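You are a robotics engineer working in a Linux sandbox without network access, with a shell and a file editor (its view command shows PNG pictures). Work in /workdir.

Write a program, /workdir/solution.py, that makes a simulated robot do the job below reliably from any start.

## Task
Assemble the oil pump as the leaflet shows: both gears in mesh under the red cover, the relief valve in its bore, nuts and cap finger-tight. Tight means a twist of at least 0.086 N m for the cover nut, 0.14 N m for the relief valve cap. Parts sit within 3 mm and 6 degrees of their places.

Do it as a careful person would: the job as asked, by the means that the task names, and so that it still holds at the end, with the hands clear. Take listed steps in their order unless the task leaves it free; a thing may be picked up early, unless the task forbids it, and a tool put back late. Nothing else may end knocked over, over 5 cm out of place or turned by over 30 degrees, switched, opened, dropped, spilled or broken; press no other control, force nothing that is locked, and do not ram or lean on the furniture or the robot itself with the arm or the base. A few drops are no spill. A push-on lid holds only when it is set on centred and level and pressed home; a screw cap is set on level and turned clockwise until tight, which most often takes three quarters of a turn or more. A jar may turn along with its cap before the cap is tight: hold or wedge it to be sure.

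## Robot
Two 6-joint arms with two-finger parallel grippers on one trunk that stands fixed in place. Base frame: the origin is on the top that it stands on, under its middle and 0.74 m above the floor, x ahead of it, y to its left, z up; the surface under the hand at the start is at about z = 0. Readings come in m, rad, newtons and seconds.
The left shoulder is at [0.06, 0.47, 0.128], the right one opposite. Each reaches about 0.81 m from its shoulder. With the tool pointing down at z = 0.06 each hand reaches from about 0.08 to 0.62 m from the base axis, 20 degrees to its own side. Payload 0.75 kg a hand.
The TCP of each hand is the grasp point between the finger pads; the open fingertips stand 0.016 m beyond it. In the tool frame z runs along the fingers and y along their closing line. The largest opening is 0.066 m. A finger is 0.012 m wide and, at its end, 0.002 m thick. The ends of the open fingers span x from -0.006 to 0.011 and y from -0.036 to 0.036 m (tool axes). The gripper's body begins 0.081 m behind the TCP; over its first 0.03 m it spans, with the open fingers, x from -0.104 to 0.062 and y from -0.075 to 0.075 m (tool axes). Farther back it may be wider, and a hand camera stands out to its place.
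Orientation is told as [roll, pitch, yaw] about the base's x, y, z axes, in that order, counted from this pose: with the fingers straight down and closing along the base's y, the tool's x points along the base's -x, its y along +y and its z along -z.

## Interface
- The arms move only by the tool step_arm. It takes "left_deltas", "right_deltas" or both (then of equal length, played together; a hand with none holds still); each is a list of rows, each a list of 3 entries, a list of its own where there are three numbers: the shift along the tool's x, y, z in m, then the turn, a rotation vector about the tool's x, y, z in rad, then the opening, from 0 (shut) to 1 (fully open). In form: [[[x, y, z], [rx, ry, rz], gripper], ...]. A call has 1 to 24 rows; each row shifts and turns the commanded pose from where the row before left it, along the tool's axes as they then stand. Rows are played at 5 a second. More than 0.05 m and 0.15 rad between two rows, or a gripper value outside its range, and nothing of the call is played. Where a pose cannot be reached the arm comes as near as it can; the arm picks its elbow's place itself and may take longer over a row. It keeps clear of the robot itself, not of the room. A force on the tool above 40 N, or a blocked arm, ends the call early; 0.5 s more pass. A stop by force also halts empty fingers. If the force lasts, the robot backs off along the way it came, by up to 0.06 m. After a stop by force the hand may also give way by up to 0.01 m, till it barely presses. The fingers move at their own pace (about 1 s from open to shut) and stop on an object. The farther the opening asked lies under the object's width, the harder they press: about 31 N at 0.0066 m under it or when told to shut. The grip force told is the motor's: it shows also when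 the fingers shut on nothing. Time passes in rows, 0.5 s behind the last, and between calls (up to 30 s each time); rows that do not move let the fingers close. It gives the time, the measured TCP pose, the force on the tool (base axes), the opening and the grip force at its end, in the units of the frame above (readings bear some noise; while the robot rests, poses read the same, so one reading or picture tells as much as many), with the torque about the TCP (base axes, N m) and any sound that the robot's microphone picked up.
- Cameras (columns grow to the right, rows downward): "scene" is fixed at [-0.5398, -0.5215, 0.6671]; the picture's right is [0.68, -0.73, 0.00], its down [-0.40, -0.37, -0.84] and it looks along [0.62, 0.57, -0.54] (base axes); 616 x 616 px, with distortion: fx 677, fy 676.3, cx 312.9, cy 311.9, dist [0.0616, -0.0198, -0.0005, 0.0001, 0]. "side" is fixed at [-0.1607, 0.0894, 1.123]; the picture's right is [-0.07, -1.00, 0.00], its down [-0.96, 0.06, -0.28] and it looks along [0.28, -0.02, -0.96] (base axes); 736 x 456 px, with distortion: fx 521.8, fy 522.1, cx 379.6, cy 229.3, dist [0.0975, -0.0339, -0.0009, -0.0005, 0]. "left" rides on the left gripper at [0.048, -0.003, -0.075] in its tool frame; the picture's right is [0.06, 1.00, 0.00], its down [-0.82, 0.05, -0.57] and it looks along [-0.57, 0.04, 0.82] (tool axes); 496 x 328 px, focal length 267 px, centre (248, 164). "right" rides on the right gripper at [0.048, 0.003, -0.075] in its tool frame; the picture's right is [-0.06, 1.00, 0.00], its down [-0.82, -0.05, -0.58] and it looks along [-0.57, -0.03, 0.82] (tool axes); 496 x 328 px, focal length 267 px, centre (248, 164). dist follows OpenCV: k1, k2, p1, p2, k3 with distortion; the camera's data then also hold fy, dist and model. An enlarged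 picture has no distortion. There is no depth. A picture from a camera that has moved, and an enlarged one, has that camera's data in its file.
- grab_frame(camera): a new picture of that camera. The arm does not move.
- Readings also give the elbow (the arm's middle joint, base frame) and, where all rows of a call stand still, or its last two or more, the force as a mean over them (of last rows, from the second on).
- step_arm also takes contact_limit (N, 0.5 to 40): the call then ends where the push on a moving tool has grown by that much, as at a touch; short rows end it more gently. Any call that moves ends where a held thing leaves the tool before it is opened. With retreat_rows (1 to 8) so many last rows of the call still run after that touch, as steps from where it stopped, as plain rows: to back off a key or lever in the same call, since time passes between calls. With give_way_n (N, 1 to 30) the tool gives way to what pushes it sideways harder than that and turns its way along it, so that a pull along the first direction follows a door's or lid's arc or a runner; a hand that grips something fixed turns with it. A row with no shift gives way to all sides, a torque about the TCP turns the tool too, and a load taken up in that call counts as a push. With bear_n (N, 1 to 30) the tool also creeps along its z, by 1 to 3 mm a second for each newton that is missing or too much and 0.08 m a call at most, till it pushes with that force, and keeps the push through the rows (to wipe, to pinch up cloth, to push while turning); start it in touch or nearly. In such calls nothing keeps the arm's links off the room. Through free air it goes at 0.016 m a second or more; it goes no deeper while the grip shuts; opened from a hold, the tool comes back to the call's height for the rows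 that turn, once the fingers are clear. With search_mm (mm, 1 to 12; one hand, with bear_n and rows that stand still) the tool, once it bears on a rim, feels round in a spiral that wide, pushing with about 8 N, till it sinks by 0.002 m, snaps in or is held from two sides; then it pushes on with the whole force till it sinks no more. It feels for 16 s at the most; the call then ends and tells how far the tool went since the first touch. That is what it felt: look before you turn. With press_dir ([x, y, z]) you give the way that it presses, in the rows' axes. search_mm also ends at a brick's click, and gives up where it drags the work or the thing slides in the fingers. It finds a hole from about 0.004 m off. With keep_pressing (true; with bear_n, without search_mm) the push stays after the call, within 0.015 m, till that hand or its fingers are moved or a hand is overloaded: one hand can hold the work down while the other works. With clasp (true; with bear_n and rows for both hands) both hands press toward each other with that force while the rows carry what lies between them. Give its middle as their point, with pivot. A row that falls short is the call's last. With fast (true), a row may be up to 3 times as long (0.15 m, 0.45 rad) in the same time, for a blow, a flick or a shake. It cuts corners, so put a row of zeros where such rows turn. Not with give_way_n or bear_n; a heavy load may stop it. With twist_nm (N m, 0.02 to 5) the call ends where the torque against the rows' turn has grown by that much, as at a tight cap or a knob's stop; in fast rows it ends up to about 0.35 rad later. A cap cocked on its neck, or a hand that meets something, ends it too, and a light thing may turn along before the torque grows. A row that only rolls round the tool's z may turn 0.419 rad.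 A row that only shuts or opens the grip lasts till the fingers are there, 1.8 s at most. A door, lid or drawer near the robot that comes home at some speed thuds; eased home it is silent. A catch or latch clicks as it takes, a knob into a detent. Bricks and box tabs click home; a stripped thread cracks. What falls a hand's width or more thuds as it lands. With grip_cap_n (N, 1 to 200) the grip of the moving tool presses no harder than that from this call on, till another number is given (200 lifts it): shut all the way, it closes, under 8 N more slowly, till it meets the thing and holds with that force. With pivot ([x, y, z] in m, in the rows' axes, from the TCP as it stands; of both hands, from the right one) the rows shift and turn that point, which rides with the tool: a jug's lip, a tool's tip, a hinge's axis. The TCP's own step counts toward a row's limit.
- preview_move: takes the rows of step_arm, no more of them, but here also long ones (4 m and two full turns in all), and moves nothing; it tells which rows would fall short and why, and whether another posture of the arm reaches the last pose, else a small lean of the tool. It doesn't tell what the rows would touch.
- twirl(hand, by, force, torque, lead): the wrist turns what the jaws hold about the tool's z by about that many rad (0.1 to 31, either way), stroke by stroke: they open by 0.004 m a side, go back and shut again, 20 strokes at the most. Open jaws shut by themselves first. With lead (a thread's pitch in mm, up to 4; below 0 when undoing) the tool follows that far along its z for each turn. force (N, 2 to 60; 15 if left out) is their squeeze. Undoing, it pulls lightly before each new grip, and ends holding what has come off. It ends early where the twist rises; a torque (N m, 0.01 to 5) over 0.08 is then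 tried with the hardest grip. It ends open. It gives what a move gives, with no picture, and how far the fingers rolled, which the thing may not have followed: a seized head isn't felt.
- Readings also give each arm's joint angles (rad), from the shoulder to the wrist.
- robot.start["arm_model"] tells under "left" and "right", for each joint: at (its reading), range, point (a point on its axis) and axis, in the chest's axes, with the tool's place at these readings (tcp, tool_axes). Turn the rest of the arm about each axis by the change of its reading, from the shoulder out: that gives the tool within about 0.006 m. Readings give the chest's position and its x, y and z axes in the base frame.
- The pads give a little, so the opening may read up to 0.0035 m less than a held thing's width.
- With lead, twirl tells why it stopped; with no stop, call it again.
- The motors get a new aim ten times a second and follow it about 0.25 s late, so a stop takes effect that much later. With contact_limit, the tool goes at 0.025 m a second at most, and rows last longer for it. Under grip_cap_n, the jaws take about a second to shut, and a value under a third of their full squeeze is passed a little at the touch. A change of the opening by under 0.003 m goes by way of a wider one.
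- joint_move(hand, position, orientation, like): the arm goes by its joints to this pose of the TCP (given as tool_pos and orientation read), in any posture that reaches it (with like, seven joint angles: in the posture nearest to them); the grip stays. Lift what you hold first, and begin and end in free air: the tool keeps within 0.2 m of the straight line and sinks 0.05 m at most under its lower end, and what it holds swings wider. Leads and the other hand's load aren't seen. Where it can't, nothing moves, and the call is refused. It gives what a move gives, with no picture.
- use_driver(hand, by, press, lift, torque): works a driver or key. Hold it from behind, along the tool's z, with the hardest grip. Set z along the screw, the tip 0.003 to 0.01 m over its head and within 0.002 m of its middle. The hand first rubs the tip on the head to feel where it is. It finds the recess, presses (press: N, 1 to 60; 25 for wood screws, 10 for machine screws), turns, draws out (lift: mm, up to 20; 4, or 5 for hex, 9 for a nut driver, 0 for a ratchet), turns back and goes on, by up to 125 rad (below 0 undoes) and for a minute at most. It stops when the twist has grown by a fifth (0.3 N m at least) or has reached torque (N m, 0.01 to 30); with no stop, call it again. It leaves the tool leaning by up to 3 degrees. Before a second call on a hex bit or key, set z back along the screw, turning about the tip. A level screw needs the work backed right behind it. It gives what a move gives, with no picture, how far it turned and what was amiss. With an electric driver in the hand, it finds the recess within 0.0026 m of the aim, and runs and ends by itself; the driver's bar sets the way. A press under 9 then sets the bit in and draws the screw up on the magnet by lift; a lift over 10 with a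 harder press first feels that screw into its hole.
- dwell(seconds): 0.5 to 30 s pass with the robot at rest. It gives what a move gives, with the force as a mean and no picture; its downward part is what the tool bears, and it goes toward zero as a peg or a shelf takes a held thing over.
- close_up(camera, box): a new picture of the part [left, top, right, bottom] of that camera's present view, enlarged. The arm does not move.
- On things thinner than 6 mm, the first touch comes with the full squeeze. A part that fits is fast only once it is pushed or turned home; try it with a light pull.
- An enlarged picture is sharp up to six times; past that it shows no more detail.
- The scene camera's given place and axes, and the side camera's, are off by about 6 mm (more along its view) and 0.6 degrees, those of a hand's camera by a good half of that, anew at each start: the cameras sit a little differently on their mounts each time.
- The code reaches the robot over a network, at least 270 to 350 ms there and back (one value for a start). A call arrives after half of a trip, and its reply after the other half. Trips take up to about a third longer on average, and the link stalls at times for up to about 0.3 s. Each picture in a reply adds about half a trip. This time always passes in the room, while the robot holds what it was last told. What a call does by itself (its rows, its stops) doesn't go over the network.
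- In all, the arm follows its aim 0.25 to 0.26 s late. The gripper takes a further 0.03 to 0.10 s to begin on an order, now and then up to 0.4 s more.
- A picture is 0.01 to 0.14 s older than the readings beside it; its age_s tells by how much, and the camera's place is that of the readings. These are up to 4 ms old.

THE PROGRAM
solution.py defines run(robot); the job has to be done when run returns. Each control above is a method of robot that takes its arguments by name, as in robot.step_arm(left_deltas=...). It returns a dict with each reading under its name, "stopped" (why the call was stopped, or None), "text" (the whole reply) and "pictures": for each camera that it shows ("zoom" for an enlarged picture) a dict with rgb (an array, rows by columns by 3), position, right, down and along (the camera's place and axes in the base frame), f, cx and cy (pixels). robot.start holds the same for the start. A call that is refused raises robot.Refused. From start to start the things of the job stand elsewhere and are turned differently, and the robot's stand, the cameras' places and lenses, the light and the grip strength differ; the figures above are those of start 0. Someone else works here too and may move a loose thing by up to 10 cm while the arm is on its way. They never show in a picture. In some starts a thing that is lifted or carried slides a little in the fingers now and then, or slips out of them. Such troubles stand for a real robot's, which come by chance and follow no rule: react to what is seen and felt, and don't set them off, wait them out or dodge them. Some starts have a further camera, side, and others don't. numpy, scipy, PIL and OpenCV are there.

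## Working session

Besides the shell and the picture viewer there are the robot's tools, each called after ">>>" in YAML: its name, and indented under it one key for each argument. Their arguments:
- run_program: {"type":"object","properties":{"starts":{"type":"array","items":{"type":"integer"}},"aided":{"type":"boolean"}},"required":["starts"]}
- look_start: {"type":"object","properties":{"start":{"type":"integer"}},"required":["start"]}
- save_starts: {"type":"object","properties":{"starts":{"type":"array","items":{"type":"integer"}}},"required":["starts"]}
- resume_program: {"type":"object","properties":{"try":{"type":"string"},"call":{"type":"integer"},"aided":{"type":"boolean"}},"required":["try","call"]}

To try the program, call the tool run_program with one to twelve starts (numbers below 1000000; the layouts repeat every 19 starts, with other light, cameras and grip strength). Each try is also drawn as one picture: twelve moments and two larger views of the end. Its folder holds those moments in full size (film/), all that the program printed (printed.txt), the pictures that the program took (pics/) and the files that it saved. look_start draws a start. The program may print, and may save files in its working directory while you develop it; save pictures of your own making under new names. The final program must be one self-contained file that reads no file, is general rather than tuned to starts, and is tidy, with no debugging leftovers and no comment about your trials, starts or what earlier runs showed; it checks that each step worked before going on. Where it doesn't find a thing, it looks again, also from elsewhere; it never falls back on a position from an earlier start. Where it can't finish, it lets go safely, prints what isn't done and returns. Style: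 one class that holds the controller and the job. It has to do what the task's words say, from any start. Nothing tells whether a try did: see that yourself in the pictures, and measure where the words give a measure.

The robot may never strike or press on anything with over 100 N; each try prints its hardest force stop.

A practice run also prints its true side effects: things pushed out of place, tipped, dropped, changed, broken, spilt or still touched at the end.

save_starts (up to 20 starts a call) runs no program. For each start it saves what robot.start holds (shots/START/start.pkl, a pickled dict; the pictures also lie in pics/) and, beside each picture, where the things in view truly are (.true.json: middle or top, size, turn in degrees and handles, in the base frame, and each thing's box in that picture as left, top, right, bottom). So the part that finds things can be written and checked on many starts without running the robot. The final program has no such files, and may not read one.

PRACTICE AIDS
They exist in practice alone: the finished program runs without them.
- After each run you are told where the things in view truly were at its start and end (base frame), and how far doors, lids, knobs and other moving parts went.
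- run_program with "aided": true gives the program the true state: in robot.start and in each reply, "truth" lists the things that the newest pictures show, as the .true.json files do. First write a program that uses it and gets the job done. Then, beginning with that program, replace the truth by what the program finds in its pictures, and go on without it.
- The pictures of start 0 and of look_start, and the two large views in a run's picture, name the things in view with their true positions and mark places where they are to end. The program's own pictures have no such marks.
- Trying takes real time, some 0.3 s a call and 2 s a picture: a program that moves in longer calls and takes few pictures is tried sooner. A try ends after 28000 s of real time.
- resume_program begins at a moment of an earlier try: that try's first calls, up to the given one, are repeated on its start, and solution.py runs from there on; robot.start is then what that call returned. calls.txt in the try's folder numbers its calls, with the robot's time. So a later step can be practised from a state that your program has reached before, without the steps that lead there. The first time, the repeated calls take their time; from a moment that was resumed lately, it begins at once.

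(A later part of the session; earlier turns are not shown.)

```bash
cd /workdir && sed -n 1,350p src/g_job.py
```

```text
# ------------------------------------------------------------------- the job

class Setback(Exception):
    """A step did not work as planned."""


class PumpAssembly:
    """Drives the robot through the leaflet's steps."""

    def __init__(self, robot):
        self.robot = robot
        self.arms = [Arm(name, robot.start) for name in ('left', 'right')]
        self.watchers = [Camera(name, robot.start) for name in ('side', 'scene')
                         if name in robot.start['pictures']]
        self.calibration = Calibration(self.arms + self.watchers)
        self.bench = Bench(self.arms)
        self.body = self.bench.body
        spare = list(self.bench.parts)
        self.steps = [(spare.pop([part.kind for part in spare].index(kind)), *rest) for kind, *rest in STEPS]
        self.fitted = []
        self.station = None  # where the body stood before the robot moved it
        self.attempt = None  # the arm and the tool pose of the try in hand
        self.to_turn = 0.0   # the angle that the thread in work is expected to run yet

    # ---- moving

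    def order(self, control, **arguments):
        try:
            reply = getattr(self.robot, control)(**arguments)
        except self.robot.Refused as refusal:
            for arm in self.arms:
                arm.command, arm.adrift = arm.q + arm.lead(arm.q), True
            raise Setback(f'{control} was refused: {refusal}') from None
        for arm in self.arms:
            arm.read(reply)
        self.reply = reply  #DBG
        return reply

    def anchor(self, arm):
        """Set the command afresh, since rows only tell changes of it; needs free air."""
        arm.command = arm.balance(arm.q)
        T = arm.chain(arm.command)[0]
        self.order('joint_move', hand=arm.name, position=(T[:3, 3] / 1000).tolist(),
                   orientation=Rotation.from_matrix(T[:3, :3] @ DOWN).as_euler('xyz').tolist(),
                   like=np.insert(arm.q, 2, 0).tolist())
        arm.adrift = False

    def send(self, arm, commands, **options):
        """Play joint commands as rows, splitting those that are too long."""
        rows, at = [], arm.chain(arm.command)[0]
        for command in commands:
            step = between(at, arm.chain(command)[0])
            rolls = np.array_equal(command[:5], arm.command[:5])
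            turn = abs(command[5] - arm.command[5]) / 0.41 if rolls else np.linalg.norm(step[3:]) / 0.145
            pieces = int(max(np.linalg.norm(step[:3]) / 46, turn)) + 1
            for q in np.linspace(arm.command, command, pieces + 1)[1:]:
                to = arm.chain(q)[0]
                step, at = between(np.eye(4), inv(at) @ to), to
                step[:5] *= not rolls
                rows.append([(step[:3] / 1000).tolist(), step[3:].tolist(), arm.opening / FULL_GAP])
            arm.command = command
        for first in range(0, len(rows), 24):
            reply = self.order('step_arm', **{arm.name + '_deltas': rows[first:first + 24]}, **options)
            if reply['stopped']:
                arm.command, arm.adrift = arm.q, True
                if not options:
                    raise Setback(f"the {arm.name} arm was stopped: {reply['stopped']}")
                break
        return reply

    def follow(self, arm, waypoints, pace=1.0):
        """Ease through joint waypoints, leading each joint by its friction, and learn that lead."""
        run = np.r_[0, np.cumsum(list(map(Bench.stride, waypoints, waypoints[1:])))]
        count = int(run[-1] / pace) + 3
        speed = np.minimum(np.minimum(np.arange(1, count + 1) / 2, (np.arange(count, 0, -1) / 3) ** 2), 1)
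        marks = np.cumsum(speed) / speed.sum() * run[-1]
        path = np.column_stack([np.interp(marks, run, joint) for joint in np.transpose(waypoints)])
        moving = np.ptp(waypoints, axis=0) > arm.LEAST_STEP
        commands, last = [], arm.q
        for q in path:
            arm.way = np.where(moving & (q != last), np.sign(q - last), arm.way)
            commands.append(np.where(moving, q + arm.lead(q), arm.command))
            last = q
        q0 = arm.q  #DBG
        self.send(arm, commands)
        self.moves.append((arm.name, self.reply['time_s'], q0, last, arm.q, arm.command, arm.way, moving, arm.gravity(last), arm.held and arm.held.kind))  #DBG
        short = np.where(moving, last - arm.q, 0)
        if np.abs(short).max() > 0.05:
            arm.command = arm.q + arm.lead(arm.q)
            raise Setback(f'the {arm.name} arm fell short')
        for way, trim in arm.trim.items():
            trim += np.where(arm.way == way, 0.35, 0.15) * short
            np.clip(trim, -0.025, 0.025, out=trim)

    def glide(self, arm, T, pace=0.5):
        """Move the tool along a straight line."""
        start = arm.tool()
        step = between(start, T)
        pieces = int(np.linalg.norm(step[:3]) / 8) + 1
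        waypoints = [arm.solve(nudged(start, step * (k + 1) / pieces)) for k in range(pieces)]
        if any(q is None or abs(q[5] - arm.q[5]) > np.pi for q in waypoints):
            raise Setback(f'a pose is out of the reach of the {arm.name} arm')
        self.follow(arm, [arm.q] + waypoints, pace)

    def settle(self, arm, T, tolerance):
        """Glide to T and correct till the tool is within tolerance of it."""
        for _ in range(4):
            miss = between(arm.tool(), T)
            if np.linalg.norm(miss * (1, 1, 0.3, 25, 25, 15)) < tolerance:
                break
            self.glide(arm, T)
        self.log('settle', _, between(arm.tool(), T) * K)  #DBG

    def travel(self, arm, T):
        """Take the tool to T by a clear route, once the other arm is out of the way."""
        for other in self.arms:
            if other is not arm:
                self.park(other)
        self.go(arm, T)

    def go(self, arm, T):
        if arm.adrift:
            self.anchor(arm)
        goal = arm.solve(T)
        waypoints = None if goal is None else self.bench.route(arm, goal)
        if waypoints is None:
            raise Setback(f'the {arm.name} arm has no clear way')
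        arm.parked = False
        self.follow(arm, waypoints)
        self.log('travel', arm.name, len(waypoints), T[:3, 3], between(arm.tool(), T) * K)  #DBG

    def hover(self, arm, T, height):
        """Travel to a pose over T."""
        q = self.bench.lifted(arm, T, height)
        if q is None:
            raise Setback(f'a pose is out of the reach of the {arm.name} arm')
        self.travel(arm, arm.tool(q))

    def park(self, arm):
        if not arm.parked:
            self.go(arm, pose(arm.base + (270, 0, 170), DOWN))
            arm.parked = True

    def lower(self, arm, T, step=5.0):
        """Go down to T step by step; returns by how much something held the tool up."""
        trim = copy.deepcopy(arm.trim)
        left = (arm.tool() - T)[2, 3]
        while left > 0.8:
            drop = min(step, left)
            self.glide(arm, raised(T, left - drop))
            gone = left - (arm.tool() - T)[2, 3]
            left -= gone
            self.log('lower', between(arm.tool(), T) * K, self.reply[arm.name + '_ft_force'])  #DBG
            if gone < 0.3 * drop:
                arm.trim = trim
                break
        return left

    def set_fingers(self, arm, opening):
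        """Let the arm rest where it is while the fingers go to an opening, or shut on a part."""
        arm.opening = min(opening, FULL_GAP)
        self.send(arm, [arm.balance(arm.q)] * (3 + int(abs(arm.gap - max(arm.opening, arm.width)) / 12)))

    # ---- looking

    def close_up(self, camera, T, box, but=None):
        """An enlarged view of a box given in the frame T."""
        whole = View(camera.picture, camera.eye(camera.q))
        flat = np.clip((whole.project(apply(T, corners_of(box))) - whole.centre) / whole.f, -1, 1) if box is not WHOLE_VIEW else np.array([[-1.0, -1], [1, 1]])
        flat *= 1 + camera.picture.get('dist', [0])[0] * (flat ** 2).sum(1, keepdims=True)
        pixels = np.clip(flat * whole.f + whole.centre, 0, whole.size)
        size = whole.size * np.clip((np.ptp(pixels, axis=0) / whole.size).max(), 1 / 6, 1)
        corner = np.clip((pixels.min(0) + pixels.max(0) - size) / 2, 0, whole.size - size)
        reply = self.robot.close_up(camera=camera.name, box=[int(v) for v in np.r_[corner, corner + size]])
        self.note(reply)  #DBG
        return View(reply['pictures']['zoom'], whole.T, self.blockers(camera, but))

    def blockers(self, camera, but=None):
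        """What may hide things from a camera, other than this part and those fitted to it."""
        parts = [(part.shape, part.T) for part in self.bench.known([but] + self.fitted)]
        hands = [solid for arm in self.arms for solid in arm.solids(arm.tool(), arm.gap)[:4 if arm is camera else None]]
        return hands + self.bench.screens + parts

    def view_of(self, camera, part, margin):
        self.update_places()
        return self.close_up(camera, part.T, part.box + (-margin, margin), part)

    def find_fingers(self, arm):
        """Learn where the camera sits on the hand from how it sees the open fingers."""
        shape = fingers_shape(arm.gap)
        view = View(arm.picture, arm.lens())
        _, shift = view.slide(shape, np.eye(4), 8, 0.4)
        guess = pose(view.T[:3, :2] @ shift / view.scale(np.zeros(3)))
        match = refine(shape, guess, [view], [4, 4, 4, 0.01, 0.01, 0.01], (3, 2, 1, 0.6, 0.4, 0.3))
        self.log('fingers', match.share)  #DBG
        if match.share > 0.8:
            self.calibration.add_fingers(arm, match)

    def update_places(self):
        for arm in self.arms:
            if arm.held:
                arm.held.T = arm.tool() @ arm.hold
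        for part in self.bench.parts:
            if part.seat is not None:
                part.T = None if self.body.T is None else self.body.T @ part.seat

    def take_in(self, camera, part, view, match):
        """Place a part by its match; one that stands upright also calibrates the camera."""
        if tilt_of(match.T) > 0.3:
            ray = part.middle(match.T) - view.T[:3, 3]
            afloat = apply(match.T, part.cloud)[:, 2].min()
            part.T, part.landmark = pose(-ray * afloat / ray[2]) @ match.T, None
            return
        size = 2 if 'rack' in part.kind else part.shape.reach
        part.landmark = self.calibration.add(camera, view.T, match, size, part.landmark)
        for other in self.bench.parts:
            if other.landmark is not None:
                other.T = self.calibration.landmark(other.landmark)
        self.update_places()
        view.T, view.blockers = camera.eye(camera.q), self.blockers(camera, part)
        part.T = refine(part.shape, part.T, [view], [2, 2, 0.3, 1e-4, 1e-4, 0.03], (1, 0.5, 0.3)).T
        self.update_places()

    def spot(self, camera, part):
        """Measure a part that rests on the bench; False if it is in plain view no longer."""
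        doubt = np.array([9, 9, 6, 0, 0, 0.03])
        if part.landmark is not None:
            doubt = np.sqrt(np.diag(self.calibration.expected(camera, part.landmark)))
        span = 3 * doubt[:2].max() + 8
        view = self.view_of(camera, part, span)
        if len(view.outline(part.shape, part.T)[0]) < 80:
            self.log('HIDDEN', part.kind)  #DBG
            return True
        turn = 0.55 if part.shape.reach < 30 else 3 * doubt[5] + 0.05
        match = locate(view, part.shape, part.T, 8, turn / 2)
        if match.share < 0.72:
            wider = locate(view, part.shape, part.T, span, turn, 2.5 * doubt[2])
            match = max(match, wider, key=lambda match: match.share)
        seen = match.share > 0.58 and match.count > 60 and abs(tilt_of(match.T) - tilt_of(part.T)) < 0.25
        if seen:
            self.take_in(camera, part, view, match)
        self.show(('look_' if seen else 'lost_') + part.kind, view, part, match)  #DBG
        return seen

    def look(self, arm, part):
        """Measure a part from close by, and search for it if it is no longer there."""
        if not self.spot(arm, part):
            self.search(part, arm)
            raise Setback(f'the {part.kind} was not where it had been')

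    def look_in_hand(self, arm):
        """Measure how the held part sits in the fingers."""
        part = arm.held
        if arm.gap < arm.width - 4:
            raise Setback(f'the {part.kind} has left the fingers')
        view = self.view_of(arm, part, 12)
        local, spans = view.moved(inv(arm.tool())), (2, 1.2, 0.6, 0.4, 0.3)
        match = refine(part.shape, arm.hold, [local], [2, 0.5, 0.7, 0.02, 0.1, 0.05], spans)
        if match.share < arm.hold_share - 0.07:
            slid = [pose((x, 0, PAD_Z + z), rot(EY * swing)) @ pose(-EZ * PAD_Z) @ arm.hold
                    for x in (-3, 0, 3) for z in range(-2, 13) for swing in np.arange(-4, 5) * 0.08]
            slid.sort(key=lambda T: -local.slide(part.shape, T, 0, 0.5)[0])
            for guess in slid[:5]:
                other = refine(part.shape, guess, [local], [1, 0.5, 4, 0.02, 0.2, 0.05], spans, arm.hold)
                match = other if other.share > match.share + 0.02 else match
        self.log('hold change', between(arm.hold, match.T) * K, 'gap', arm.gap)  #DBG
        arm.hold, arm.hold_share = match.T, max(match.share, 0.75)
        self.update_places()
        self.show('held_' + part.kind, view, part, match)  #DBG

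    def look_on_body(self, arm, part, aside=0.3, upward=3.0):
        """A part's pose in the body's frame, within this leeway of its seat; None if it is not there."""
        view = self.view_of(arm, part, 10)
        guess = locate(view, part.shape, part.T, 7, 12 / part.shape.reach).T
        eye, leeway = view.T[:3, 3], np.array([aside, aside, upward])
        ray = (part.middle(guess) - eye) / leeway
        depth = ray @ ((part.middle(part.T) - part.middle(guess)) / leeway) / (ray @ ray)
        match = refine(part.shape, pose(ray * leeway * depth) @ guess, [view], [*leeway, 0.02, 0.02, 1],
                       (1.2, 0.6, 0.4, 0.3), upright(*part.T[:3, 3], yaw_of(guess)))
        found = inv(self.body.T) @ match.T
        self.log('on body', between(part.seat, found) * K, match.share)  #DBG
        self.show('onbody_' + part.kind, view, part, match)  #DBG
        there = match.share > 0.55 and apart(found, part.seat) < 2.5 + aside and tilt_of(found) < 0.12
        return found if there else None

    # ---- searching

    def loose_parts(self):
        return [part for part in self.bench.parts if part.seat is None and all(arm.held is not part for arm in self.arms)]

    def scan(self, camera, box):
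        """Look over a piece of the bench and take in the parts whose places are not known."""
        view = self.close_up(camera, np.eye(4), box)
        masks = colour_masks(view)
        for colour in ('red', 'brass', 'blue', 'grey'):
            for pixel, area in blots(view, masks[colour])[:12]:
                place = view.on_plane(pixel, 10)
                size = area / view.scale(place) ** 2
                suspects = [part for part in self.loose_parts() if part.shape.colour == colour
                            and 0.12 < size / np.prod(np.sort(np.ptp(part.box, axis=1))[1:]) < 1.8]
                if all(part.T is not None for part in suspects) or not view.open_to(view.on_plane([pixel], -0.5))[0]:
                    continue
                reach = max(part.shape.reach for part in suspects) + 35
                zoom = self.close_up(camera, pose(place), ((-reach, reach), (-reach, reach), (0,)))
                like, match = recognise(zoom, view.rays(pixel), {part.kind: part for part in suspects}.values())
                if like:
                    part = min((part for part in suspects if part.kind == like.kind),
                               key=lambda part: 20 if part.T is None else apart(part.T, match.T))
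                    self.take_in(camera, part, zoom, match)
                    self.show('found_' + part.kind, zoom, part, match)  #DBG
                    self.log('found by', camera.name, np.array(match.parts))  #DBG
                    view.T, view.blockers = camera.eye(camera.q), self.blockers(camera)

    def scan_from_afar(self, wanted):
        """Scan the bench through the fixed cameras, piece by piece, till the wanted parts are found."""
        for camera, y in itertools.product(self.watchers, (0, 325, -325)):
            if any(part.T is None for part in wanted):
                self.scan(camera, ((-50, 420), (y - 215, y + 215), (0,)))

    def look_out(self, arm, T):
        """From a high pose, calibrate the arm on the parts that are known and scan for the others."""
        arm.opening = arm.opening if arm.held else FULL_GAP
        self.travel(arm, T)
        marks = [part for part in self.bench.known() if part.landmark is not None and 'rack' not in part.kind]
        for part in sorted(marks, key=lambda part: -part.shape.reach):
            view = View(arm.picture, arm.eye(arm.q), self.blockers(arm, part))
            if view.open_to(apply(part.T, part.cloud)).mean() > 0.8 and view.scale(part.T[:3, 3]) > 0.6:
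                self.spot(arm, part)
        if len(self.bench.known()) < len(self.bench.parts):
            self.scan(arm, WHOLE_VIEW)

    def search(self, part, arm=None):
        """Find a part anew: as the cameras stand, then from lookouts, nearest to its last place first."""
        weights = np.ones(len(BENCH_CELLS))
        if part.T is not None:
            weights += 20 * (np.linalg.norm(BENCH_CELLS[:, :2] - part.T[:2, 3], axis=1) < 130)
        self.log('SEARCH', part.kind)  #DBG
        part.T = part.landmark = part.seat = None
        self.update_places()
        if arm:
            self.scan(arm, WHOLE_VIEW)
        self.scan_from_afar([part])
        lookouts = self.bench.lookouts() if part.T is None else []
        for _ in range(10):
            if part.T is not None:
                return
            arm, T, cells = max(lookouts, key=lambda lookout: weights[lookout[2]].sum() / (1 + bool(lookout[0].held)))
            weights[cells] *= 0.1
            self.look_out(arm, T)
            self.scan_from_afar([part])
```

```bash
cd /workdir && sed -n 350,660p src/g_job.py
```

```text
            self.scan_from_afar([part])
        raise Setback(f'the {part.kind} cannot be found')

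    def place_leaflet(self, margin):
        """Find the leaflet's stand, which the hands have to keep clear of by this margin."""
        for camera in self.watchers:
            match = find_leaflet(self.close_up(camera, np.eye(4), WHOLE_VIEW))
            self.log('LEAFLET', camera.name, match.share, match.T[:3, 3], yaw_of(match.T) / DEG)  #DBG
            if match.share > 0.45:
                self.bench.set_fixture('leaflet', apply(match.T, LEAFLET_POINTS), margin)
                return

    def survey(self):
        """Find the leaflet and the parts, and calibrate both arms on them."""
        self.place_leaflet(25)
        for arm in self.arms:
            self.find_fingers(arm)
            self.park(arm)
        self.scan_from_afar(self.bench.parts)
        lookouts = self.bench.lookouts()
        for arm in self.arms:
            own = [lookout for lookout in lookouts if lookout[0] is arm]
            for _ in range(2):
                weights = np.ones(len(BENCH_CELLS))
                for part in self.bench.known():
                    reach = part.shape.reach * ('rack' not in part.kind) + 25
                    weights += 30 * (np.linalg.norm(BENCH_CELLS[:, :2] - part.T[:2, 3], axis=1) < reach)
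                _, T, _ = max(own, key=lambda lookout: weights[lookout[2]].sum())
                self.look_out(arm, T)
                own = [lookout for lookout in own if lookout[1][:3, 0] @ T[:3, 0] < 0.1]
        self.park(self.arms[-1])
        self.place_leaflet(7)

    # ---- handling

    def grasp(self, arm, part, grip):
        """Come down on a part along the fingers, steered by the hand's camera, and shut them."""
        arm.opening, self.attempt = FULL_GAP, (arm, part.T @ grip.G)
        clear = TIP_Z - apply(inv(grip.G), part.cloud)[:, 2].min()
        self.hover(arm, backed(part.T @ grip.G, clear + 35), 10)
        self.look(arm, part)
        arm.opening = grip.wide
        for _ in range(3):
            self.settle(arm, backed(part.T @ grip.G, clear + 5), 1.5)
            self.look(arm, part)
            if apart(inv(arm.tool()) @ part.T @ grip.G, np.eye(4)) < 3:
                break
        self.settle(arm, part.T @ grip.G, 0.8)
        arm.width = grip.width
        self.set_fingers(arm, 0)
        self.log('gap', arm.gap, 'force', self.reply[arm.name + '_grasp_force'])  #DBG
        arm.held, arm.hold, part.landmark = part, inv(arm.tool()) @ part.T, None
        if not -3.5 < arm.gap - grip.width < 1:
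            self.let_go(arm)
            raise Setback(f'the fingers did not close well on the {part.kind}')

    def pick(self, arm, part, grip):
        self.grasp(arm, part, grip)
        arm.hold_share = 0.75
        self.look_in_hand(arm)
        self.glide(arm, raised(backed(arm.tool(), 15), 10))
        self.look_in_hand(arm)

    def let_go(self, arm):
        """Open the fingers a little, draw back clear and open them fully."""
        self.update_places()
        arm.held = None
        self.set_fingers(arm, max(arm.gap, arm.width) + 7)
        self.glide(arm, backed(arm.tool(), 35))
        self.set_fingers(arm, FULL_GAP)

    def put_down(self, arm):
        """Set the held part down on a free spot, as nearly upright as the grip allows."""
        part, grips = arm.held, [Grip(inv(arm.hold), arm.width)]
        for tilt in RESTS.get(part.kind, [0]):
            target = self.bench.cheapest(part, [arm], grips, None, self.bench.free_spots(part, tilt), 35)[3]
            if target is not None:
                break
        else:
            raise Setback(f'there is no room to set the {part.kind} down')
        self.log('PUT DOWN', part.kind, tilt, target[:3, 3])  #DBG
        self.hover(arm, target @ inv(arm.hold), 15)
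        self.look_in_hand(arm)
        self.lower(arm, raised(target, -2) @ inv(arm.hold), 4)
        self.let_go(arm)
        self.look(arm, part)

    def insert(self, arm, seat, engage, enough):
        """Hold the part true over its seat and lower it; tells whether it came near enough."""
        self.attempt = arm, self.body.T @ seat @ inv(arm.hold)
        self.hover(arm, self.body.T @ seat @ inv(arm.hold), engage + 27)
        for attempt in range(4):
            self.look_in_hand(arm)
            self.look(arm, self.body)
            T = self.body.T @ seat @ inv(arm.hold)
            if attempt and apart(arm.tool(), T) < 3:
                break
            self.settle(arm, raised(T, engage + (5 if apart(arm.tool(), T) < 8 else 27)), 1.5)
        for _ in range(3):
            self.settle(arm, raised(T, engage + 2.5), 0.7)
            short = self.lower(arm, raised(T, -1), 3 if arm.held.kind in THREADS else 5) - 1
            self.log('SHORT', arm.held.kind, short)  #DBG
            if short < enough:
                return True
            self.body.landmark = None
            self.glide(arm, raised(arm.tool(), engage + 7 - short))
            self.look_in_hand(arm)
            self.look(arm, self.body)
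            T = self.body.T @ seat @ inv(arm.hold)
        return False

    # ---- the leaflet's steps

    def seats_for(self, kind, seat):
        """The turns of a seat that are as good as each other; the idler's teeth meet the drive's gaps."""
        first, step = 0, 360 if kind == 'cover' else 15
        if kind == 'idler':
            first, step = 18 - yaw_of(self.fitted[0].seat) / DEG, 36
        return [self.body.T @ seat @ upright(0, 0, 0, (first + turn) * DEG) for turn in range(0, 360, step)]

    def choose_grip(self, part, seats, rise):
        """An arm and a grip that take the part to its seat, or else to a better place on the bench."""
        lying = round(tilt_of(part.T) / DEG)
        leans = [lean for lean in range(-180, 180, 12) if abs(abs(lean) - lying) < 62]

        def options():
            yield seats, rise, grips_of(part, (0, 15, -15), 25)
            for shifts in ((0,), (4, -4, 7, -7)):
                grips = grips_of(part, leans, np.inf, shifts)
                for tilt in RESTS.get(part.kind, [0]):
                    if tilt < lying + 12:
                        yield self.bench.free_spots(part, tilt), 35, grips

        for targets, height, grips in options():
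            cost, arm, grip, _ = self.bench.cheapest(part, self.arms, grips, part.T, targets, height)
            self.log('PLAN', part.kind, cost, arm and arm.name, grip and grip.cost, targets is seats)  #DBG
            if arm:
                return arm, grip
        raise Setback(f'no hand can take the {part.kind}')

    def make_room(self):
        """Drag the body a little way if it stands where no hand could turn a nut or the cap."""
        if self.body.T is None:
            self.search(self.body)
        if self.station is None or apart(self.station, self.body.T) > 50:
            self.station = self.body.T
        fixed = self.bench.obstacles([part for part in self.bench.parts if 'rack' not in part.kind])
        threads = [(part, seat) for part, seat, _ in self.steps[len(self.fitted):] if part.kind in THREADS]

        def cost(T):
            return sum(self.bench.sweep(part, (T @ seat)[:3, 3], fixed)[0] for part, seat in threads)

        if cost(self.body.T) < np.inf:
            return True
        around = self.bench.obstacles([self.body] + self.fitted)
        around = cKDTree(around[around[:, 2] < STUD_Z, :2])
        targets = [upright(*shift) @ self.station for shift in ring(33, corners=12)]
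        targets = [T for T in targets if around.query(apply(T, self.body.cloud)[:, :2])[0].min() > 6]
        best, target = min([(cost(T), T) for T in targets] + [(np.inf, None)], key=lambda option: option[0])
        grips = grips_of(self.body, (0, 15, -15))
        _, arm, grip, _ = self.bench.cheapest(self.body, self.arms, grips, self.body.T, [target] * int(best < np.inf), 35)
        if arm is None:
            return True
        self.log('DRAG', arm.name, target[:3, 3], best)  #DBG
        self.grasp(arm, self.body, grip)
        goal = target @ inv(arm.hold)
        for _ in range(12):
            step = between(arm.tool(), goal)
            self.log('drag', step * K, self.reply[arm.name + '_ft_force'], (arm.command - arm.q))  #DBG
            if apart(arm.tool(), goal) < 3:
                break
            aim = arm.solve(nudged(arm.tool(), step * min(1, 6 / apart(arm.tool(), goal))))
            if aim is None:
                break
            self.send(arm, np.linspace(arm.command, arm.command + aim - arm.q, 4)[1:])
        self.let_go(arm)
        self.look(arm, self.body)
        return False

    def place(self, part, seat, engage):
        """One try at getting a part onto its seat; tells whether it is there."""
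        for thing in (self.body, part):
            if thing.T is None:
                self.search(thing)
        arm = next((arm for arm in self.arms if arm.held), None)
        if arm is None:
            arm, grip = self.choose_grip(part, self.seats_for(part.kind, seat), engage + 27)
            self.pick(arm, part, grip)
        seats = self.seats_for(part.kind, seat) if arm.hold[2, 2] < -0.9 else []
        target = self.bench.cheapest(part, [arm], [Grip(inv(arm.hold), arm.width)], None, seats, engage + 20)[3]
        if target is None:
            self.put_down(arm)
            return False
        seat = inv(self.body.T) @ target
        rest = THREADS[part.kind][1] if part.kind in THREADS else 0
        if not self.insert(arm, seat, engage, rest + 2.5 if rest else 6):
            raise Setback(f'the {part.kind} did not go in')
        part.seat = raised(seat, rest)
        self.let_go(arm)
        self.look(arm, self.body)
        found = self.look_on_body(arm, part)
        if found is None or (found - part.seat)[2, 3] > 3.5:
            part.seat = None
            raise Setback(f'the {part.kind} is not on its seat')
        part.seat = upright(*part.seat[:3, 3], yaw_of(found))
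        return True

    def roll(self, arm, angle, rows, **options):
        """Turn the hand clockwise about its own axis; returns the twist that resists it."""
        way = -np.sign(arm.chain(arm.q)[2][5, 2]) * np.eye(6)[5]
        self.send(arm, [arm.command + way * angle * (k + 1) / rows for k in range(rows)], **options)
        return arm.torque[2]

    def screw(self, part, seat):
        """Run a nut or the cap down stroke by stroke; tells whether it is down and tight."""
        pitch, _, tight = THREADS[part.kind]
        _, arm, first, whole = self.bench.sweep(part, part.T[:3, 3], self.bench.obstacles([part]))
        if arm is None:
            raise Setback(f'no hand can turn the {part.kind}')
        self.log('SWEEP', _, arm.name, whole / DEG)  #DBG
        self.attempt, grips = (arm, first), grips_of(part, [0], 0)
        arm.width = grips[0].width
        loose = arm.opening = 1.16 * arm.width + 4
        self.hover(arm, first, 25)
        self.look(arm, self.body)
        twists, enough = [0, 0, 0], tight + 0.07
        for count in range(int(50 / whole) + 3):
            found = self.look_on_body(arm, part, 3.0, 0.3)
            if found is None:
                raise Setback(f'the {part.kind} is not on its thread')
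            self.body.T, self.body.landmark = self.body.T @ upright(*(found - seat)[:2, 3]), None
            part.seat = upright(*part.seat[:3, 3], yaw_of(found))
            late, T = min((((yaw_of(first) - yaw_of(T) + 0.1) % (2 * np.pi) - 0.1, T) for T in
                           (raised(self.body.T, 0.5) @ part.seat @ grip.G for grip in grips)),
                          key=lambda option: option[0])
            stroke = whole - late + 0.06
            if not count:
                self.settle(arm, raised(T, 12), 1.5)
            self.settle(arm, T, 0.8)
            self.set_fingers(arm, 0)
            self.log('regrip', arm.gap, between(arm.tool(), T) * K)  #DBG
            if not -3.5 < arm.gap - arm.width < 1:
                raise Setback(f'the fingers did not close well on the {part.kind}')
            self.send(arm, [arm.command + arm.press(6)])
            swift = np.clip(self.to_turn - 2.0, 0, stroke)
            if swift:
                self.roll(arm, swift, int(swift / 0.32) + 1, twist_nm=0.2)
            self.log('swift', swift, 'to turn', self.to_turn - swift, 'twist', arm.torque[2], self.reply['stopped'], between(arm.tool(), T)[:3], self.reply[arm.name + '_ft_force'])  #DBG
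            turned = swift
            while turned < stroke - 0.01 and np.mean(twists[-3:]) < enough:
                step = min(0.13, stroke - turned)
                turned += step
                twists.append(self.roll(arm, step, 2))
                self.log('inch', self.to_turn - turned, 'twist', twists[-1], 'lag', (arm.command - arm.q)[5], 'gap', arm.gap)  #DBG
            self.to_turn -= turned
            height = seat[2, 3] + max(self.to_turn, 0) / (2 * np.pi) * pitch
            part.seat = upright(*seat[:2, 3], height, yaw_of(part.seat) - turned)
            self.send(arm, [arm.balance(arm.q)])
            if np.mean(twists[-3:]) >= enough:
                break
            self.set_fingers(arm, loose)
            self.roll(arm, -whole, 1)
        self.let_go(arm)
        self.look(arm, self.body)
        found = self.look_on_body(arm, part)
        return found is not None and (found - seat)[2, 3] < 2 and np.mean(twists[-3:]) >= enough

    def recover(self):
        """After a setback, bring the hands clear and give up the place of a part that has fallen."""
        for arm in self.arms:
            if arm.held is self.body or arm.held and arm.gap < arm.width - 4:
                part = arm.held
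                self.let_go(arm)
                self.search(part, arm)
            elif not arm.held and arm.opening < FULL_GAP:
                self.let_go(arm)

    def persist(self, action, *arguments):
        """Repeat an action till it tells of success, recovering from setbacks."""
        trouble = None
        for _ in range(14):
            try:
                if trouble:
                    self.recover()
                trouble = None
                if action(*arguments):
                    return
            except Setback as setback:
                trouble = setback
                self.bench.letdowns += [self.attempt] if self.attempt else []
                self.attempt = None
                self.log('SETBACK', setback)  #DBG
        raise trouble or Setback('it did not work after several tries')

    def assemble(self):
        if not self.calibration.sightings:  #DBG
          self.survey()
        self.state('surveyed')  #DBG
        for part, seat, engage in self.steps[len(self.fitted):]:
            kind = part.kind
            self.persist(self.make_room)
            self.persist(self.place, part, seat, engage)
            if kind in THREADS and not getattr(self, 'skip', 0):
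                self.to_turn = 2 * np.pi * THREADS[kind][1] / THREADS[kind][0]
                self.persist(self.screw, part, seat)
            self.fitted.append(part)
            self.body.shape.riders += ((part.shape, part.seat),)
            self.state('DONE ' + kind)  #DBG
```

```bash
cd /workdir && cat src/b_shapes.py src/c_view.py
```

```text
# -------------------------------------------------------------------- shapes

def ring(radius, x=0.0, y=0.0, corners=48):
    a = np.arange(corners) * 2 * np.pi / corners
    return np.c_[x + radius * np.cos(a), y + radius * np.sin(a)]


def hexagon(across_flats):
    return ring(across_flats / np.sqrt(3), corners=6)


def hull(*outlines):
    points = np.vstack(outlines)
    return points[ConvexHull(points).vertices]


class Shape:
    """A part as its edges, for matching, and as a height map, for what it hides.

    An edge sample is a point, a tangent and a radius. With a radius it stands for
    the outline of a round rod about that point, which depends on the viewpoint.
    """
    CELL = 0.25

    def __init__(self, colour, reach, period, spacing):
        self.colour = colour
        self.reach = reach        # radius of a cylinder about z that holds the part
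        self.period = period      # turn about z after which it looks the same; 0 if round
        self.spacing = spacing
        self.edges = np.zeros((0, 7))
        cells = int(2 * (reach + 1) / self.CELL)
        self.low = np.full((cells, cells), np.inf, np.float32)
        self.high = np.full((cells, cells), -np.inf, np.float32)
        self.height = 0.0
        self.riders = ()          # the shapes fitted to it, with their poses

    def line(self, start, end, radius=0.0):
        self.path(np.array([start, end], float), radius)

    def path(self, corners, radius=0.0, keep=None):
        steps = np.diff(corners, axis=0)
        run = np.r_[0, np.cumsum(np.linalg.norm(steps, axis=1))]
        count = max(2, round(run[-1] / self.spacing))
        at = (np.arange(count) + 0.5) * run[-1] / count
        leg = np.searchsorted(run, at) - 1
        tangents = unit(steps[leg])
        points = corners[leg] + tangents * (at - run[leg])[:, None]
        rows = np.c_[points, tangents, np.full(count, radius)]
        self.edges = np.vstack([self.edges, rows if keep is None else rows[keep(points)]])

    def loop(self, outline, z, radius=0.0, keep=None):
        closed = np.vstack([outline, outline[:1]])
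        self.path(np.c_[closed, np.full(len(closed), z)], radius, keep)

    def uprights(self, corners, z0, z1):
        for x, y in corners:
            self.line((x, y, z0), (x, y, z1))

    def rod(self, radius, z0, z1, x=0.0, y=0.0):
        for side in (radius, -radius):
            self.line((x, y, z0), (x, y, z1), side)

    def cells(self, outline):
        mask = np.zeros(self.low.shape, np.uint8)
        corners = (outline[:, ::-1] + self.reach + 1) / self.CELL - 0.5
        return cv2.fillPoly(mask, [np.round(corners * 16).astype(np.int32)], 1, shift=4)

    def fill(self, outline, z0, z1):
        """Add material, a little undersize so that it does not hide its own edges."""
        mask = cv2.erode(self.cells(outline), np.ones((3, 3), np.uint8)) > 0
        self.low[mask] = np.minimum(self.low[mask], z0 + 0.2)
        self.high[mask] = np.maximum(self.high[mask], z1 - 0.2)
        self.height = max(self.height, z1)

    def bore(self, outline, floor):
        mask = cv2.dilate(self.cells(outline), np.ones((3, 3), np.uint8)) > 0
        self.high[mask] = np.minimum(self.high[mask], floor - 0.2)

    def contains(self, points):
        index = ((points[..., :2] + self.reach + 1) / self.CELL).astype(np.int32)
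        np.clip(index, 0, len(self.low) - 1, out=index)
        cell = index[..., 0] * len(self.low) + index[..., 1]
        return (points[..., 2] > self.low.take(cell)) & (points[..., 2] < self.high.take(cell))

    def hides(self, points, eye):
        """Which points, given in the part's frame, it hides from the eye."""
        ray = unit(eye - points) + 1e-9
        box = np.array([[-self.reach, -self.reach, 0], [self.reach, self.reach, self.height]])
        cuts = (box[:, None] - points) / ray
        near = np.maximum(cuts.min(0).max(1), 0.5)
        far = np.minimum(cuts.max(0).min(1), np.linalg.norm(eye - points, axis=1))
        hidden = far > near
        share = np.linspace(0, 1, 56) ** 1.6
        along = near[hidden, None] + (far - near)[hidden, None] * share
        probes = points[hidden, None] + ray[hidden, None] * along[..., None]
        hidden[hidden] = self.contains(probes).any(1)
        for rider, T in self.riders:
            hidden |= rider.hides(apply(inv(T), points), apply(inv(T), eye))
        return hidden


POCKET_X, STUD_X, TOWER_Y = 17.5, 49.0, 50.0
DECK_Z, POCKET_Z, STUD_Z, SHOULDER_Z, TOWER_Z = 48.0, 26.0, 77.0, 47.3, 58.0
TEETH_Z0, TEETH_Z1, COVER_Z = 14.1, 35.6, 14.0
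HOUSING = hull(*[ring(r, s * x) for r, x in ((28.25, POCKET_X), (9, STUD_X)) for s in (1, -1)])


def body_shape():
    s = Shape('grey', 70, 2 * np.pi, 1.6)
    feet = [(x, y) for x in (54.2, -54.2) for y in (22.2, -22.2)]
    flange = [hull(ring(17 - less, 0, TOWER_Y), *[ring(10 - less, *f) for f in feet])
              for less in (1, 2.5)]
    s.fill(flange[0], 0, 7)
    s.loop(flange[1], 4.5, 2.7)
    s.fill(HOUSING, 0, DECK_Z)
    s.loop(HOUSING, DECK_Z)
    s.fill(np.array([[-13, -40], [13, -40], [11, TOWER_Y], [-11, TOWER_Y]]), 0, 36)
    for foot in feet:
        s.bore(ring(4.2, *foot), 0)
        s.loop(ring(4.4, *foot), 7.4)
    for side in (1, -1):
        def own_half(points):
            return points[:, 0] * side > 0
        x = side * POCKET_X
        for radius, z, floor in ((22.3, DECK_Z, DECK_Z - 1.5), (21.5, DECK_Z - 1.5, POCKET_Z),
                                 (7.9, POCKET_Z, POCKET_Z - 2), (7.0, POCKET_Z - 2.3, 8)):
            s.bore(ring(radius, x), floor)
            s.loop(ring(radius, x), z, keep=own_half)
        s.rod(9.8, 12, DECK_Z - 3, side * STUD_X)
    s.rod(15.1, 12, SHOULDER_Z - 3, 0, TOWER_Y)
    s.spacing = 0.7
    for x in (STUD_X, -STUD_X):
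        s.fill(ring(3.9, x), 0, STUD_Z - 1)
        s.fill(ring(3.2, x), 0, STUD_Z)
        s.rod(3.9, DECK_Z, STUD_Z - 2, x)
        s.loop(ring(3.9, x), DECK_Z)
        s.loop(ring(3.2, x), STUD_Z)
    s.rod(11, SHOULDER_Z + 1, TOWER_Z - 2, 0, TOWER_Y)
    for radius, z in ((14.6, SHOULDER_Z), (11, TOWER_Z - 2), (9.8, TOWER_Z)):
        s.fill(ring(radius, 0, TOWER_Y), 0, z)
        s.loop(ring(radius, 0, TOWER_Y), z)
    s.bore(ring(7.3, 0, TOWER_Y), 30)
    s.loop(ring(7.3, 0, TOWER_Y), TOWER_Z)
    return s


def gear_shape(drive):
    s = Shape('grey', 21, np.pi if drive else np.pi / 5, 1.0)
    tooth = np.array([[13.1, -1.8], [16.5, -2.3], [18.5, -1.8], [20.6, -0.6]])
    tooth = np.vstack([tooth, tooth[::-1] * (1, -1)])
    teeth = np.stack([tooth @ rot(EZ * k * np.pi / 5)[:2, :2].T for k in range(10)])
    s.fill(teeth.reshape(-1, 2), TEETH_Z0, TEETH_Z1)
    for z in (TEETH_Z0, TEETH_Z1):
        s.loop(teeth.reshape(-1, 2), z)
    for x, y in ring(20, corners=10):
        s.rod(0.5, TEETH_Z0, TEETH_Z1, x, y)
    s.spacing = 0.5
    s.fill(ring(6.5), 1, 49)
    s.rod(6.5, 1, TEETH_Z0)
    s.rod(6.5, TEETH_Z1, 49)
    for z in (1, TEETH_Z1, 49):
        s.loop(ring(6.5), z)
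    if drive:
        s.fill(hexagon(11), 0, 70)
        s.loop(hexagon(10.9), 69.5)
        s.uprights(hexagon(11), 51, 69)
    else:
        s.fill(ring(5.5), 0, 50)
        s.loop(ring(5.5), 50)
    return s


def cover_shape():
    s = Shape('red', 59, 2 * np.pi, 1.4)
    s.fill(HOUSING, 0, COVER_Z)
    s.loop(HOUSING, 0)
    s.loop(HOUSING, COVER_Z)
    s.spacing = 0.8
    for radius, x in ((4.7, STUD_X), (4.7, -STUD_X), (7, -POCKET_X)):
        s.bore(ring(radius, x), 0)
        s.loop(ring(radius, x), COVER_Z)
    for x in (STUD_X, -STUD_X):
        s.rod(9, 0, COVER_Z, x)
    s.rod(11, COVER_Z, 24, POCKET_X)
    for radius, z in ((11, COVER_Z), (11, 24), (9, 26)):
        s.fill(ring(radius, POCKET_X), 0, z)
        s.loop(ring(radius, POCKET_X), z)
    return s


def nut_shape():
    s = Shape('brass', 10, np.pi / 3, 0.5)
    s.fill(ring(9.5), 0, 2)
    s.fill(hexagon(14), 0, 11)
    s.bore(ring(4.5), 0)
    s.loop(ring(9.4), 0.4)
    s.loop(ring(9.5), 1.7)
    s.loop(hexagon(13.9), 2.1)
    s.loop(hexagon(13.9), 10.85)
    s.loop(ring(4.5), 11)
    s.uprights(hexagon(14), 2, 11)
    return s


def plunger_shape():
    s = Shape('grey', 7.5, 0, 0.5)
    for radius, z in ((6.8, 1.2), (6.8, 13.6), (3.2, 14), (3.2, 34.7), (2.25, 36)):
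        s.fill(ring(radius), 1, z)
        s.loop(ring(radius), z)
    s.rod(6.8, 1, 13.3)
    s.rod(3.2, 14, 35)
    return s


def spring_shape():
    s = Shape('blue', 6.5, 0, 0.4)
    s.fill(ring(5.6), 0.8, 27.2)
    s.bore(ring(4.8), 0)
    s.height = 28
    for side in (0.8, -0.8):
        s.loop(ring(5.2), 27.2, side)
    s.loop(ring(5.2), 0.8, 0.8)
    s.rod(5.9, 1, 27)
    return s


def cap_shape():
    s = Shape('grey', 16, np.pi / 3, 0.7)
    s.fill(hexagon(27), 0, 22)
    s.loop(hexagon(27), 0)
    s.loop(ring(11.3), 0)
    s.loop(hexagon(27), 22)
    s.uprights(hexagon(27), 0, 22)
    s.rod(11.7, 22, 31)
    for radius, z in ((11.7, 31), (8.5, 34)):
        s.fill(ring(radius), 0, z)
        s.loop(ring(radius), z)
    return s


def rack_shape(length, width, height, hole_x):
    s = Shape('brass', length / 2 + 3, np.pi, 1.5)
    outline = ring(1, corners=8)[1::2] * (length, width) / np.sqrt(2)
    s.fill(outline, 0, height)
    s.uprights(outline, 0, height)
    s.loop(outline, 0)
    for loop in (outline, ring(7.3, hole_x), ring(7.3, -hole_x)):
        s.loop(loop, height)
    return s


SHAPES = {'body': body_shape(), 'drive': gear_shape(True), 'idler': gear_shape(False),
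          'cover': cover_shape(), 'nut': nut_shape(), 'plunger': plunger_shape(),
          'spring': spring_shape(), 'cap': cap_shape(),
          'gear rack': rack_shape(125, 46, 26, 34.5), 'valve rack': rack_shape(85, 29, 15, 25)}
# The tilts, in degrees, at which each kind can rest on the bench.
RESTS = {'drive': (0, 44, 90, 112), 'idler': (0, 44, 90), 'plunger': (0, 90), 'spring': (0, 90),
         'nut': (0, 105, 180), 'cap': (0, 90, 180)}


class Part:
    """A thing on the bench and what is known of it."""

    def __init__(self, kind):
        self.kind, self.shape = kind, copy.copy(SHAPES[kind])
        points = self.shape.edges[:, :3]
        self.cloud = points[np.unique((points / 3).round(), axis=0, return_index=True)[1]]
        self.box = np.c_[points.min(0), points.max(0)]
        self.solid = Solid(corners_of(self.box))
        self.T = None         # its pose, while that is known
        self.landmark = None  # its index in the calibration, while it stands on the bench
        self.seat = None      # its pose in the body's frame, once it is in

    def middle(self, T):
        return apply(T, self.box.mean(1))

    def resting(self, tilt, yaw):
        """Its pose at rest on the bench, with its middle over the origin."""
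        T = upright(0, 0, 0, yaw) @ pose(rotation=rot(EX * tilt * DEG))
        return pose(-np.r_[self.middle(T)[:2], apply(T, self.cloud)[:, 2].min() * bool(tilt)]) @ T


# -------------------------------------------------------------------- vision

def camera_pose(picture):
    axes = np.c_[picture['right'], picture['down'], picture['along']]
    return pose(np.array(picture['position']) * 1000, rot(rotvec(axes)))


class View:
    """An undistorted picture, its camera's pose T, and what may hide things in it."""
    BINS = 12

    def __init__(self, picture, T, blockers=()):
        self.rgb = np.ascontiguousarray(picture['rgb'])
        self.f = picture['f']
        self.centre = np.array([picture['cx'], picture['cy']]) - 0.5
        self.size = np.array(self.rgb.shape[1::-1])
        self.T = T
        self.blockers = list(blockers)
        self.cache = {}

    def moved(self, T):
        """The same view, told in another frame."""
        other = copy.copy(self)
        other.T, other.blockers = T @ self.T, [(blocker, T @ at) for blocker, at in self.blockers]
        return other

    def project(self, points):
        local = apply(inv(self.T), points)
        return local[..., :2] / np.maximum(local[..., 2:], 1) * self.f + self.centre

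    def rays(self, pixels):
        flat = (np.asarray(pixels, float) - self.centre) / self.f
        return unit(np.concatenate([flat, np.ones_like(flat[..., :1])], -1)) @ self.T[:3, :3].T

    def on_plane(self, pixels, z):
        rays = self.rays(pixels)
        return self.T[:3, 3] + rays * (z - self.T[2, 3]) / np.minimum(rays[..., 2:], -1e-3)

    def scale(self, point):
        """Pixels per millimetre at a point."""
        return self.f / max((point - self.T[:3, 3]) @ self.T[:3, 2], 1)

    def gradients(self, shrink=1.0):
        """Colour gradients along the columns and the rows, relative to the brightness nearby."""
        if shrink not in self.cache:
            image = self.rgb.astype(np.float32)
            if shrink > 1:
                image = cv2.resize(image, None, fx=1 / shrink, fy=1 / shrink,
                                   interpolation=cv2.INTER_AREA)
            image = cv2.GaussianBlur(image, (0, 0), 0.9 if shrink == 1 else 0.7)
            grey = image.mean(2)
            gain = 12.5 / (cv2.GaussianBlur(grey, (0, 0), 8)[..., None] + 30)
            image += image - grey[..., None]
            self.cache[shrink] = [cv2.Sobel(image, -1, *d) * gain for d in ((1, 0), (0, 1))]
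        return self.cache[shrink]

    def edge_maps(self, shrink):
        """For each direction of an edge's normal, how well such an edge fits near each pixel."""
        if ('maps', shrink) not in self.cache:
            gx, gy = self.gradients(shrink)
            xx, yy, xy = (gx * gx).mean(2), (gy * gy).mean(2), (gx * gy).mean(2)
            power, twice = np.hypot(xx - yy, 2 * xy), np.arctan2(2 * xy, xx - yy)
            maps = []
            for k in range(self.BINS):
                fit = power / (power + 3) * np.maximum(np.cos(twice - 2 * np.pi * k / self.BINS), 0) ** 3
                fit = cv2.GaussianBlur(fit.astype(np.float32), (0, 0), 0.8)
                maps.append(fit - 0.5 * cv2.blur(fit, (13, 13)))
            self.cache['maps', shrink] = maps
        return self.cache['maps', shrink]

    def open_to(self, points):
        """Which points lie in the picture and behind none of the blockers."""
        pixels = self.project(points)
        seen = ((pixels > 2) & (pixels < self.size - 3)).all(1)
        for blocker, T in self.blockers:
            back = inv(T)
            seen[seen] = ~blocker.hides(apply(back, points[seen]), apply(back, self.T[:3, 3]))
        return seen

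    def outline(self, shape, T):
        """The visible edge samples of a shape at T: indices, points, pixels, normals."""
        eye = apply(inv(T), self.T[:3, 3])
        points, tangents, radii = shape.edges[:, :3], shape.edges[:, 3:6], shape.edges[:, 6:]
        across = np.cross(tangents, unit(eye - points))
        points = points + radii * unit(across)
        seen = self.open_to(apply(T, points)) & (np.linalg.norm(across, axis=1) > 0.25)
        seen[seen] = ~shape.hides(points[seen], eye)
        placed = apply(T, points[seen])
        pixels = self.project(placed)
        along = unit(self.project(apply(T, points[seen] + 0.05 * tangents[seen])) - pixels)
        return np.flatnonzero(seen), placed, pixels, along[:, ::-1] * (1, -1)

    def edges_near(self, pixels, normals, span, keep=4):
        """Offsets along the normals, and strengths, of the best edges within span pixels."""
        shrink = float(max(1, int(span / 12)))
        steps = np.arange(-np.ceil(span / shrink) - 1, np.ceil(span / shrink) + 2)
        grid = ((pixels[:, None] + 0.5) / shrink - 0.5 + normals[:, None] * steps[:, None])
        gx, gy = (cv2.remap(g, grid.astype(np.float32), None, cv2.INTER_LINEAR)
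                  for g in self.gradients(shrink))
        nx, ny = normals[:, 0, None, None], normals[:, 1, None, None]
        level = np.sqrt(((gx * nx + gy * ny) ** 2).mean(2))
        skew = np.sqrt(((gx * ny - gy * nx) ** 2).mean(2))[:, 1:-1]
        before, here, after = level[:, :-2], level[:, 1:-1], level[:, 2:]
        strength = np.where((here > before) & (here >= after), np.maximum(here - 1.2 * skew - 0.3, 0), 0)
        offset = steps[1:-1] + 0.5 * (after - before) / np.maximum(2 * here - before - after, 1e-6)
        best = np.argsort(-strength, axis=1)[:, :keep]
        strength = np.take_along_axis(strength, best, 1)
        offset = np.where(strength > 0, np.take_along_axis(offset, best, 1), 0)
        return offset * shrink, strength / (strength + 2)

    def slopes(self, points, normals, origin):
        """Pixels that edge samples move along their normals per step of their pose."""
        local = apply(inv(self.T), points)
        by_point = np.c_[normals, -(normals * local[:, :2]).sum(1) / local[:, 2]]
        by_point = (by_point * self.f / local[:, 2:]) @ self.T[:3, :3].T
        return np.c_[by_point, np.cross(points - origin, by_point)]

    def slide(self, shape, T, span, grain):
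        """Slide the outline by up to span mm over the picture: best score and pixel shift."""
        scale = self.scale(apply(T, EZ * shape.height / 2))
        shrink = max(1.0, round(scale * grain * 2) / 2)
        _, _, pixels, normals = self.outline(shape, T)
        if len(pixels) < 20:
            return 0.0, np.zeros(2)
        some = slice(None, None, 1 + len(pixels) // 300)
        n = int(span * scale / shrink) + 1
        key = 'padded', shrink, n
        if key not in self.cache:
            self.cache[key] = [np.pad(m, n + 1) for m in self.edge_maps(shrink)]
        bins = np.round(np.arctan2(normals[some, 1], normals[some, 0]) / np.pi * self.BINS).astype(int)
        total = np.zeros((2 * n + 1, 2 * n + 1), np.float32)
        for (u, v), k in zip(((pixels[some] + 0.5) / shrink).astype(int) + 1, bins):
            total += self.cache[key][k % self.BINS][v:v + 2 * n + 1, u:u + 2 * n + 1]
        _, best, _, at = cv2.minMaxLoc(total)
        return best / len(bins), (np.array(at) - n) * shrink


class Match:
    """A fitted pose, the share of its visible edges that were found, and their number."""

    def __init__(self, T, share=0.0, count=0, information=None):
        self.T, self.share, self.count, self.information = T, share, count, information


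def refine(shape, T, views, slack, spans=(2.5, 1.2, 0.6, 0.4), anchor=None):
    """Draw a pose onto the pictures' edges; slack is its leeway about the anchor pose."""
    anchor = T if anchor is None else anchor
    stiffness = np.diag(1 / np.square(slack))
    for span in spans:
        found = []
        for view in views:
            _, points, pixels, normals = view.outline(shape, T)
            if len(points) >= 10:
                reach = max(span * view.scale(points.mean(0)), 2.5)
                offsets, strengths = view.edges_near(pixels, normals, reach)
                found.append((view.slopes(points, normals, T[:3, 3]) / reach, offsets / reach, strengths))
        if not found:
            return Match(T)
        slopes, offsets, strengths = (np.vstack(column) for column in zip(*found))
        pull, step = between(T, anchor), np.zeros(6)
        for width in (0.7, 0.5, 0.4, 0.3, 0.25, 0.25, 0.25):
            misfit = offsets - (slopes @ step)[:, None]
            weights = strengths * np.exp(-0.5 * (misfit / width) ** 2)
            weights /= (weights.sum(1, keepdims=True) + 0.15) * 8 * width ** 2
            information = slopes.T @ (slopes * weights.sum(1, keepdims=True))
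            step = np.linalg.solve(information + stiffness,
                                   slopes.T @ (weights * offsets).sum(1) + stiffness @ pull)
        T = nudged(T, step)
    hits = ((np.abs(misfit) < 0.5) & (strengths > 0.15)).any(1)
    return Match(T, hits.mean(), len(hits), information)


def locate(view, shape, T, span, turn, depth=0.0):
    """Find a shape within span mm, turn rad about its own z and depth mm in height of T."""
    turn, step = min(turn, shape.period / 2), min(2.4 / shape.reach, 0.17)
    middle, eye = apply(T, EZ * shape.height / 2), view.T[:3, 3]
    tries = []
    for k in range(-round(turn / step), round(turn / step) + 1):
        for level in range(-round(depth / 8), round(depth / 8) + 1):
            guess = raised(T @ upright(0, 0, 0, k * step), 8 * level)
            tries.append((*view.slide(shape, guess, span, 0.9 if shape.reach > 30 else 0.5), guess))
    matches = []
    for _, shift, guess in sorted(tries, key=lambda t: -t[0])[:2]:
        swing = rot(np.cross(unit(middle - eye), view.rays(view.project(middle) + shift)))
        guess = pose(eye - swing @ eye, swing) @ guess
        spans = (3, 2, 1.2, 0.6, 0.4, 0.3)[shape.reach < 30:]
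        matches.append(refine(shape, guess, [view], [10, 10, 10, 0.1, 0.1, 0.1], spans))
    return max(matches, key=lambda match: match.share)
```

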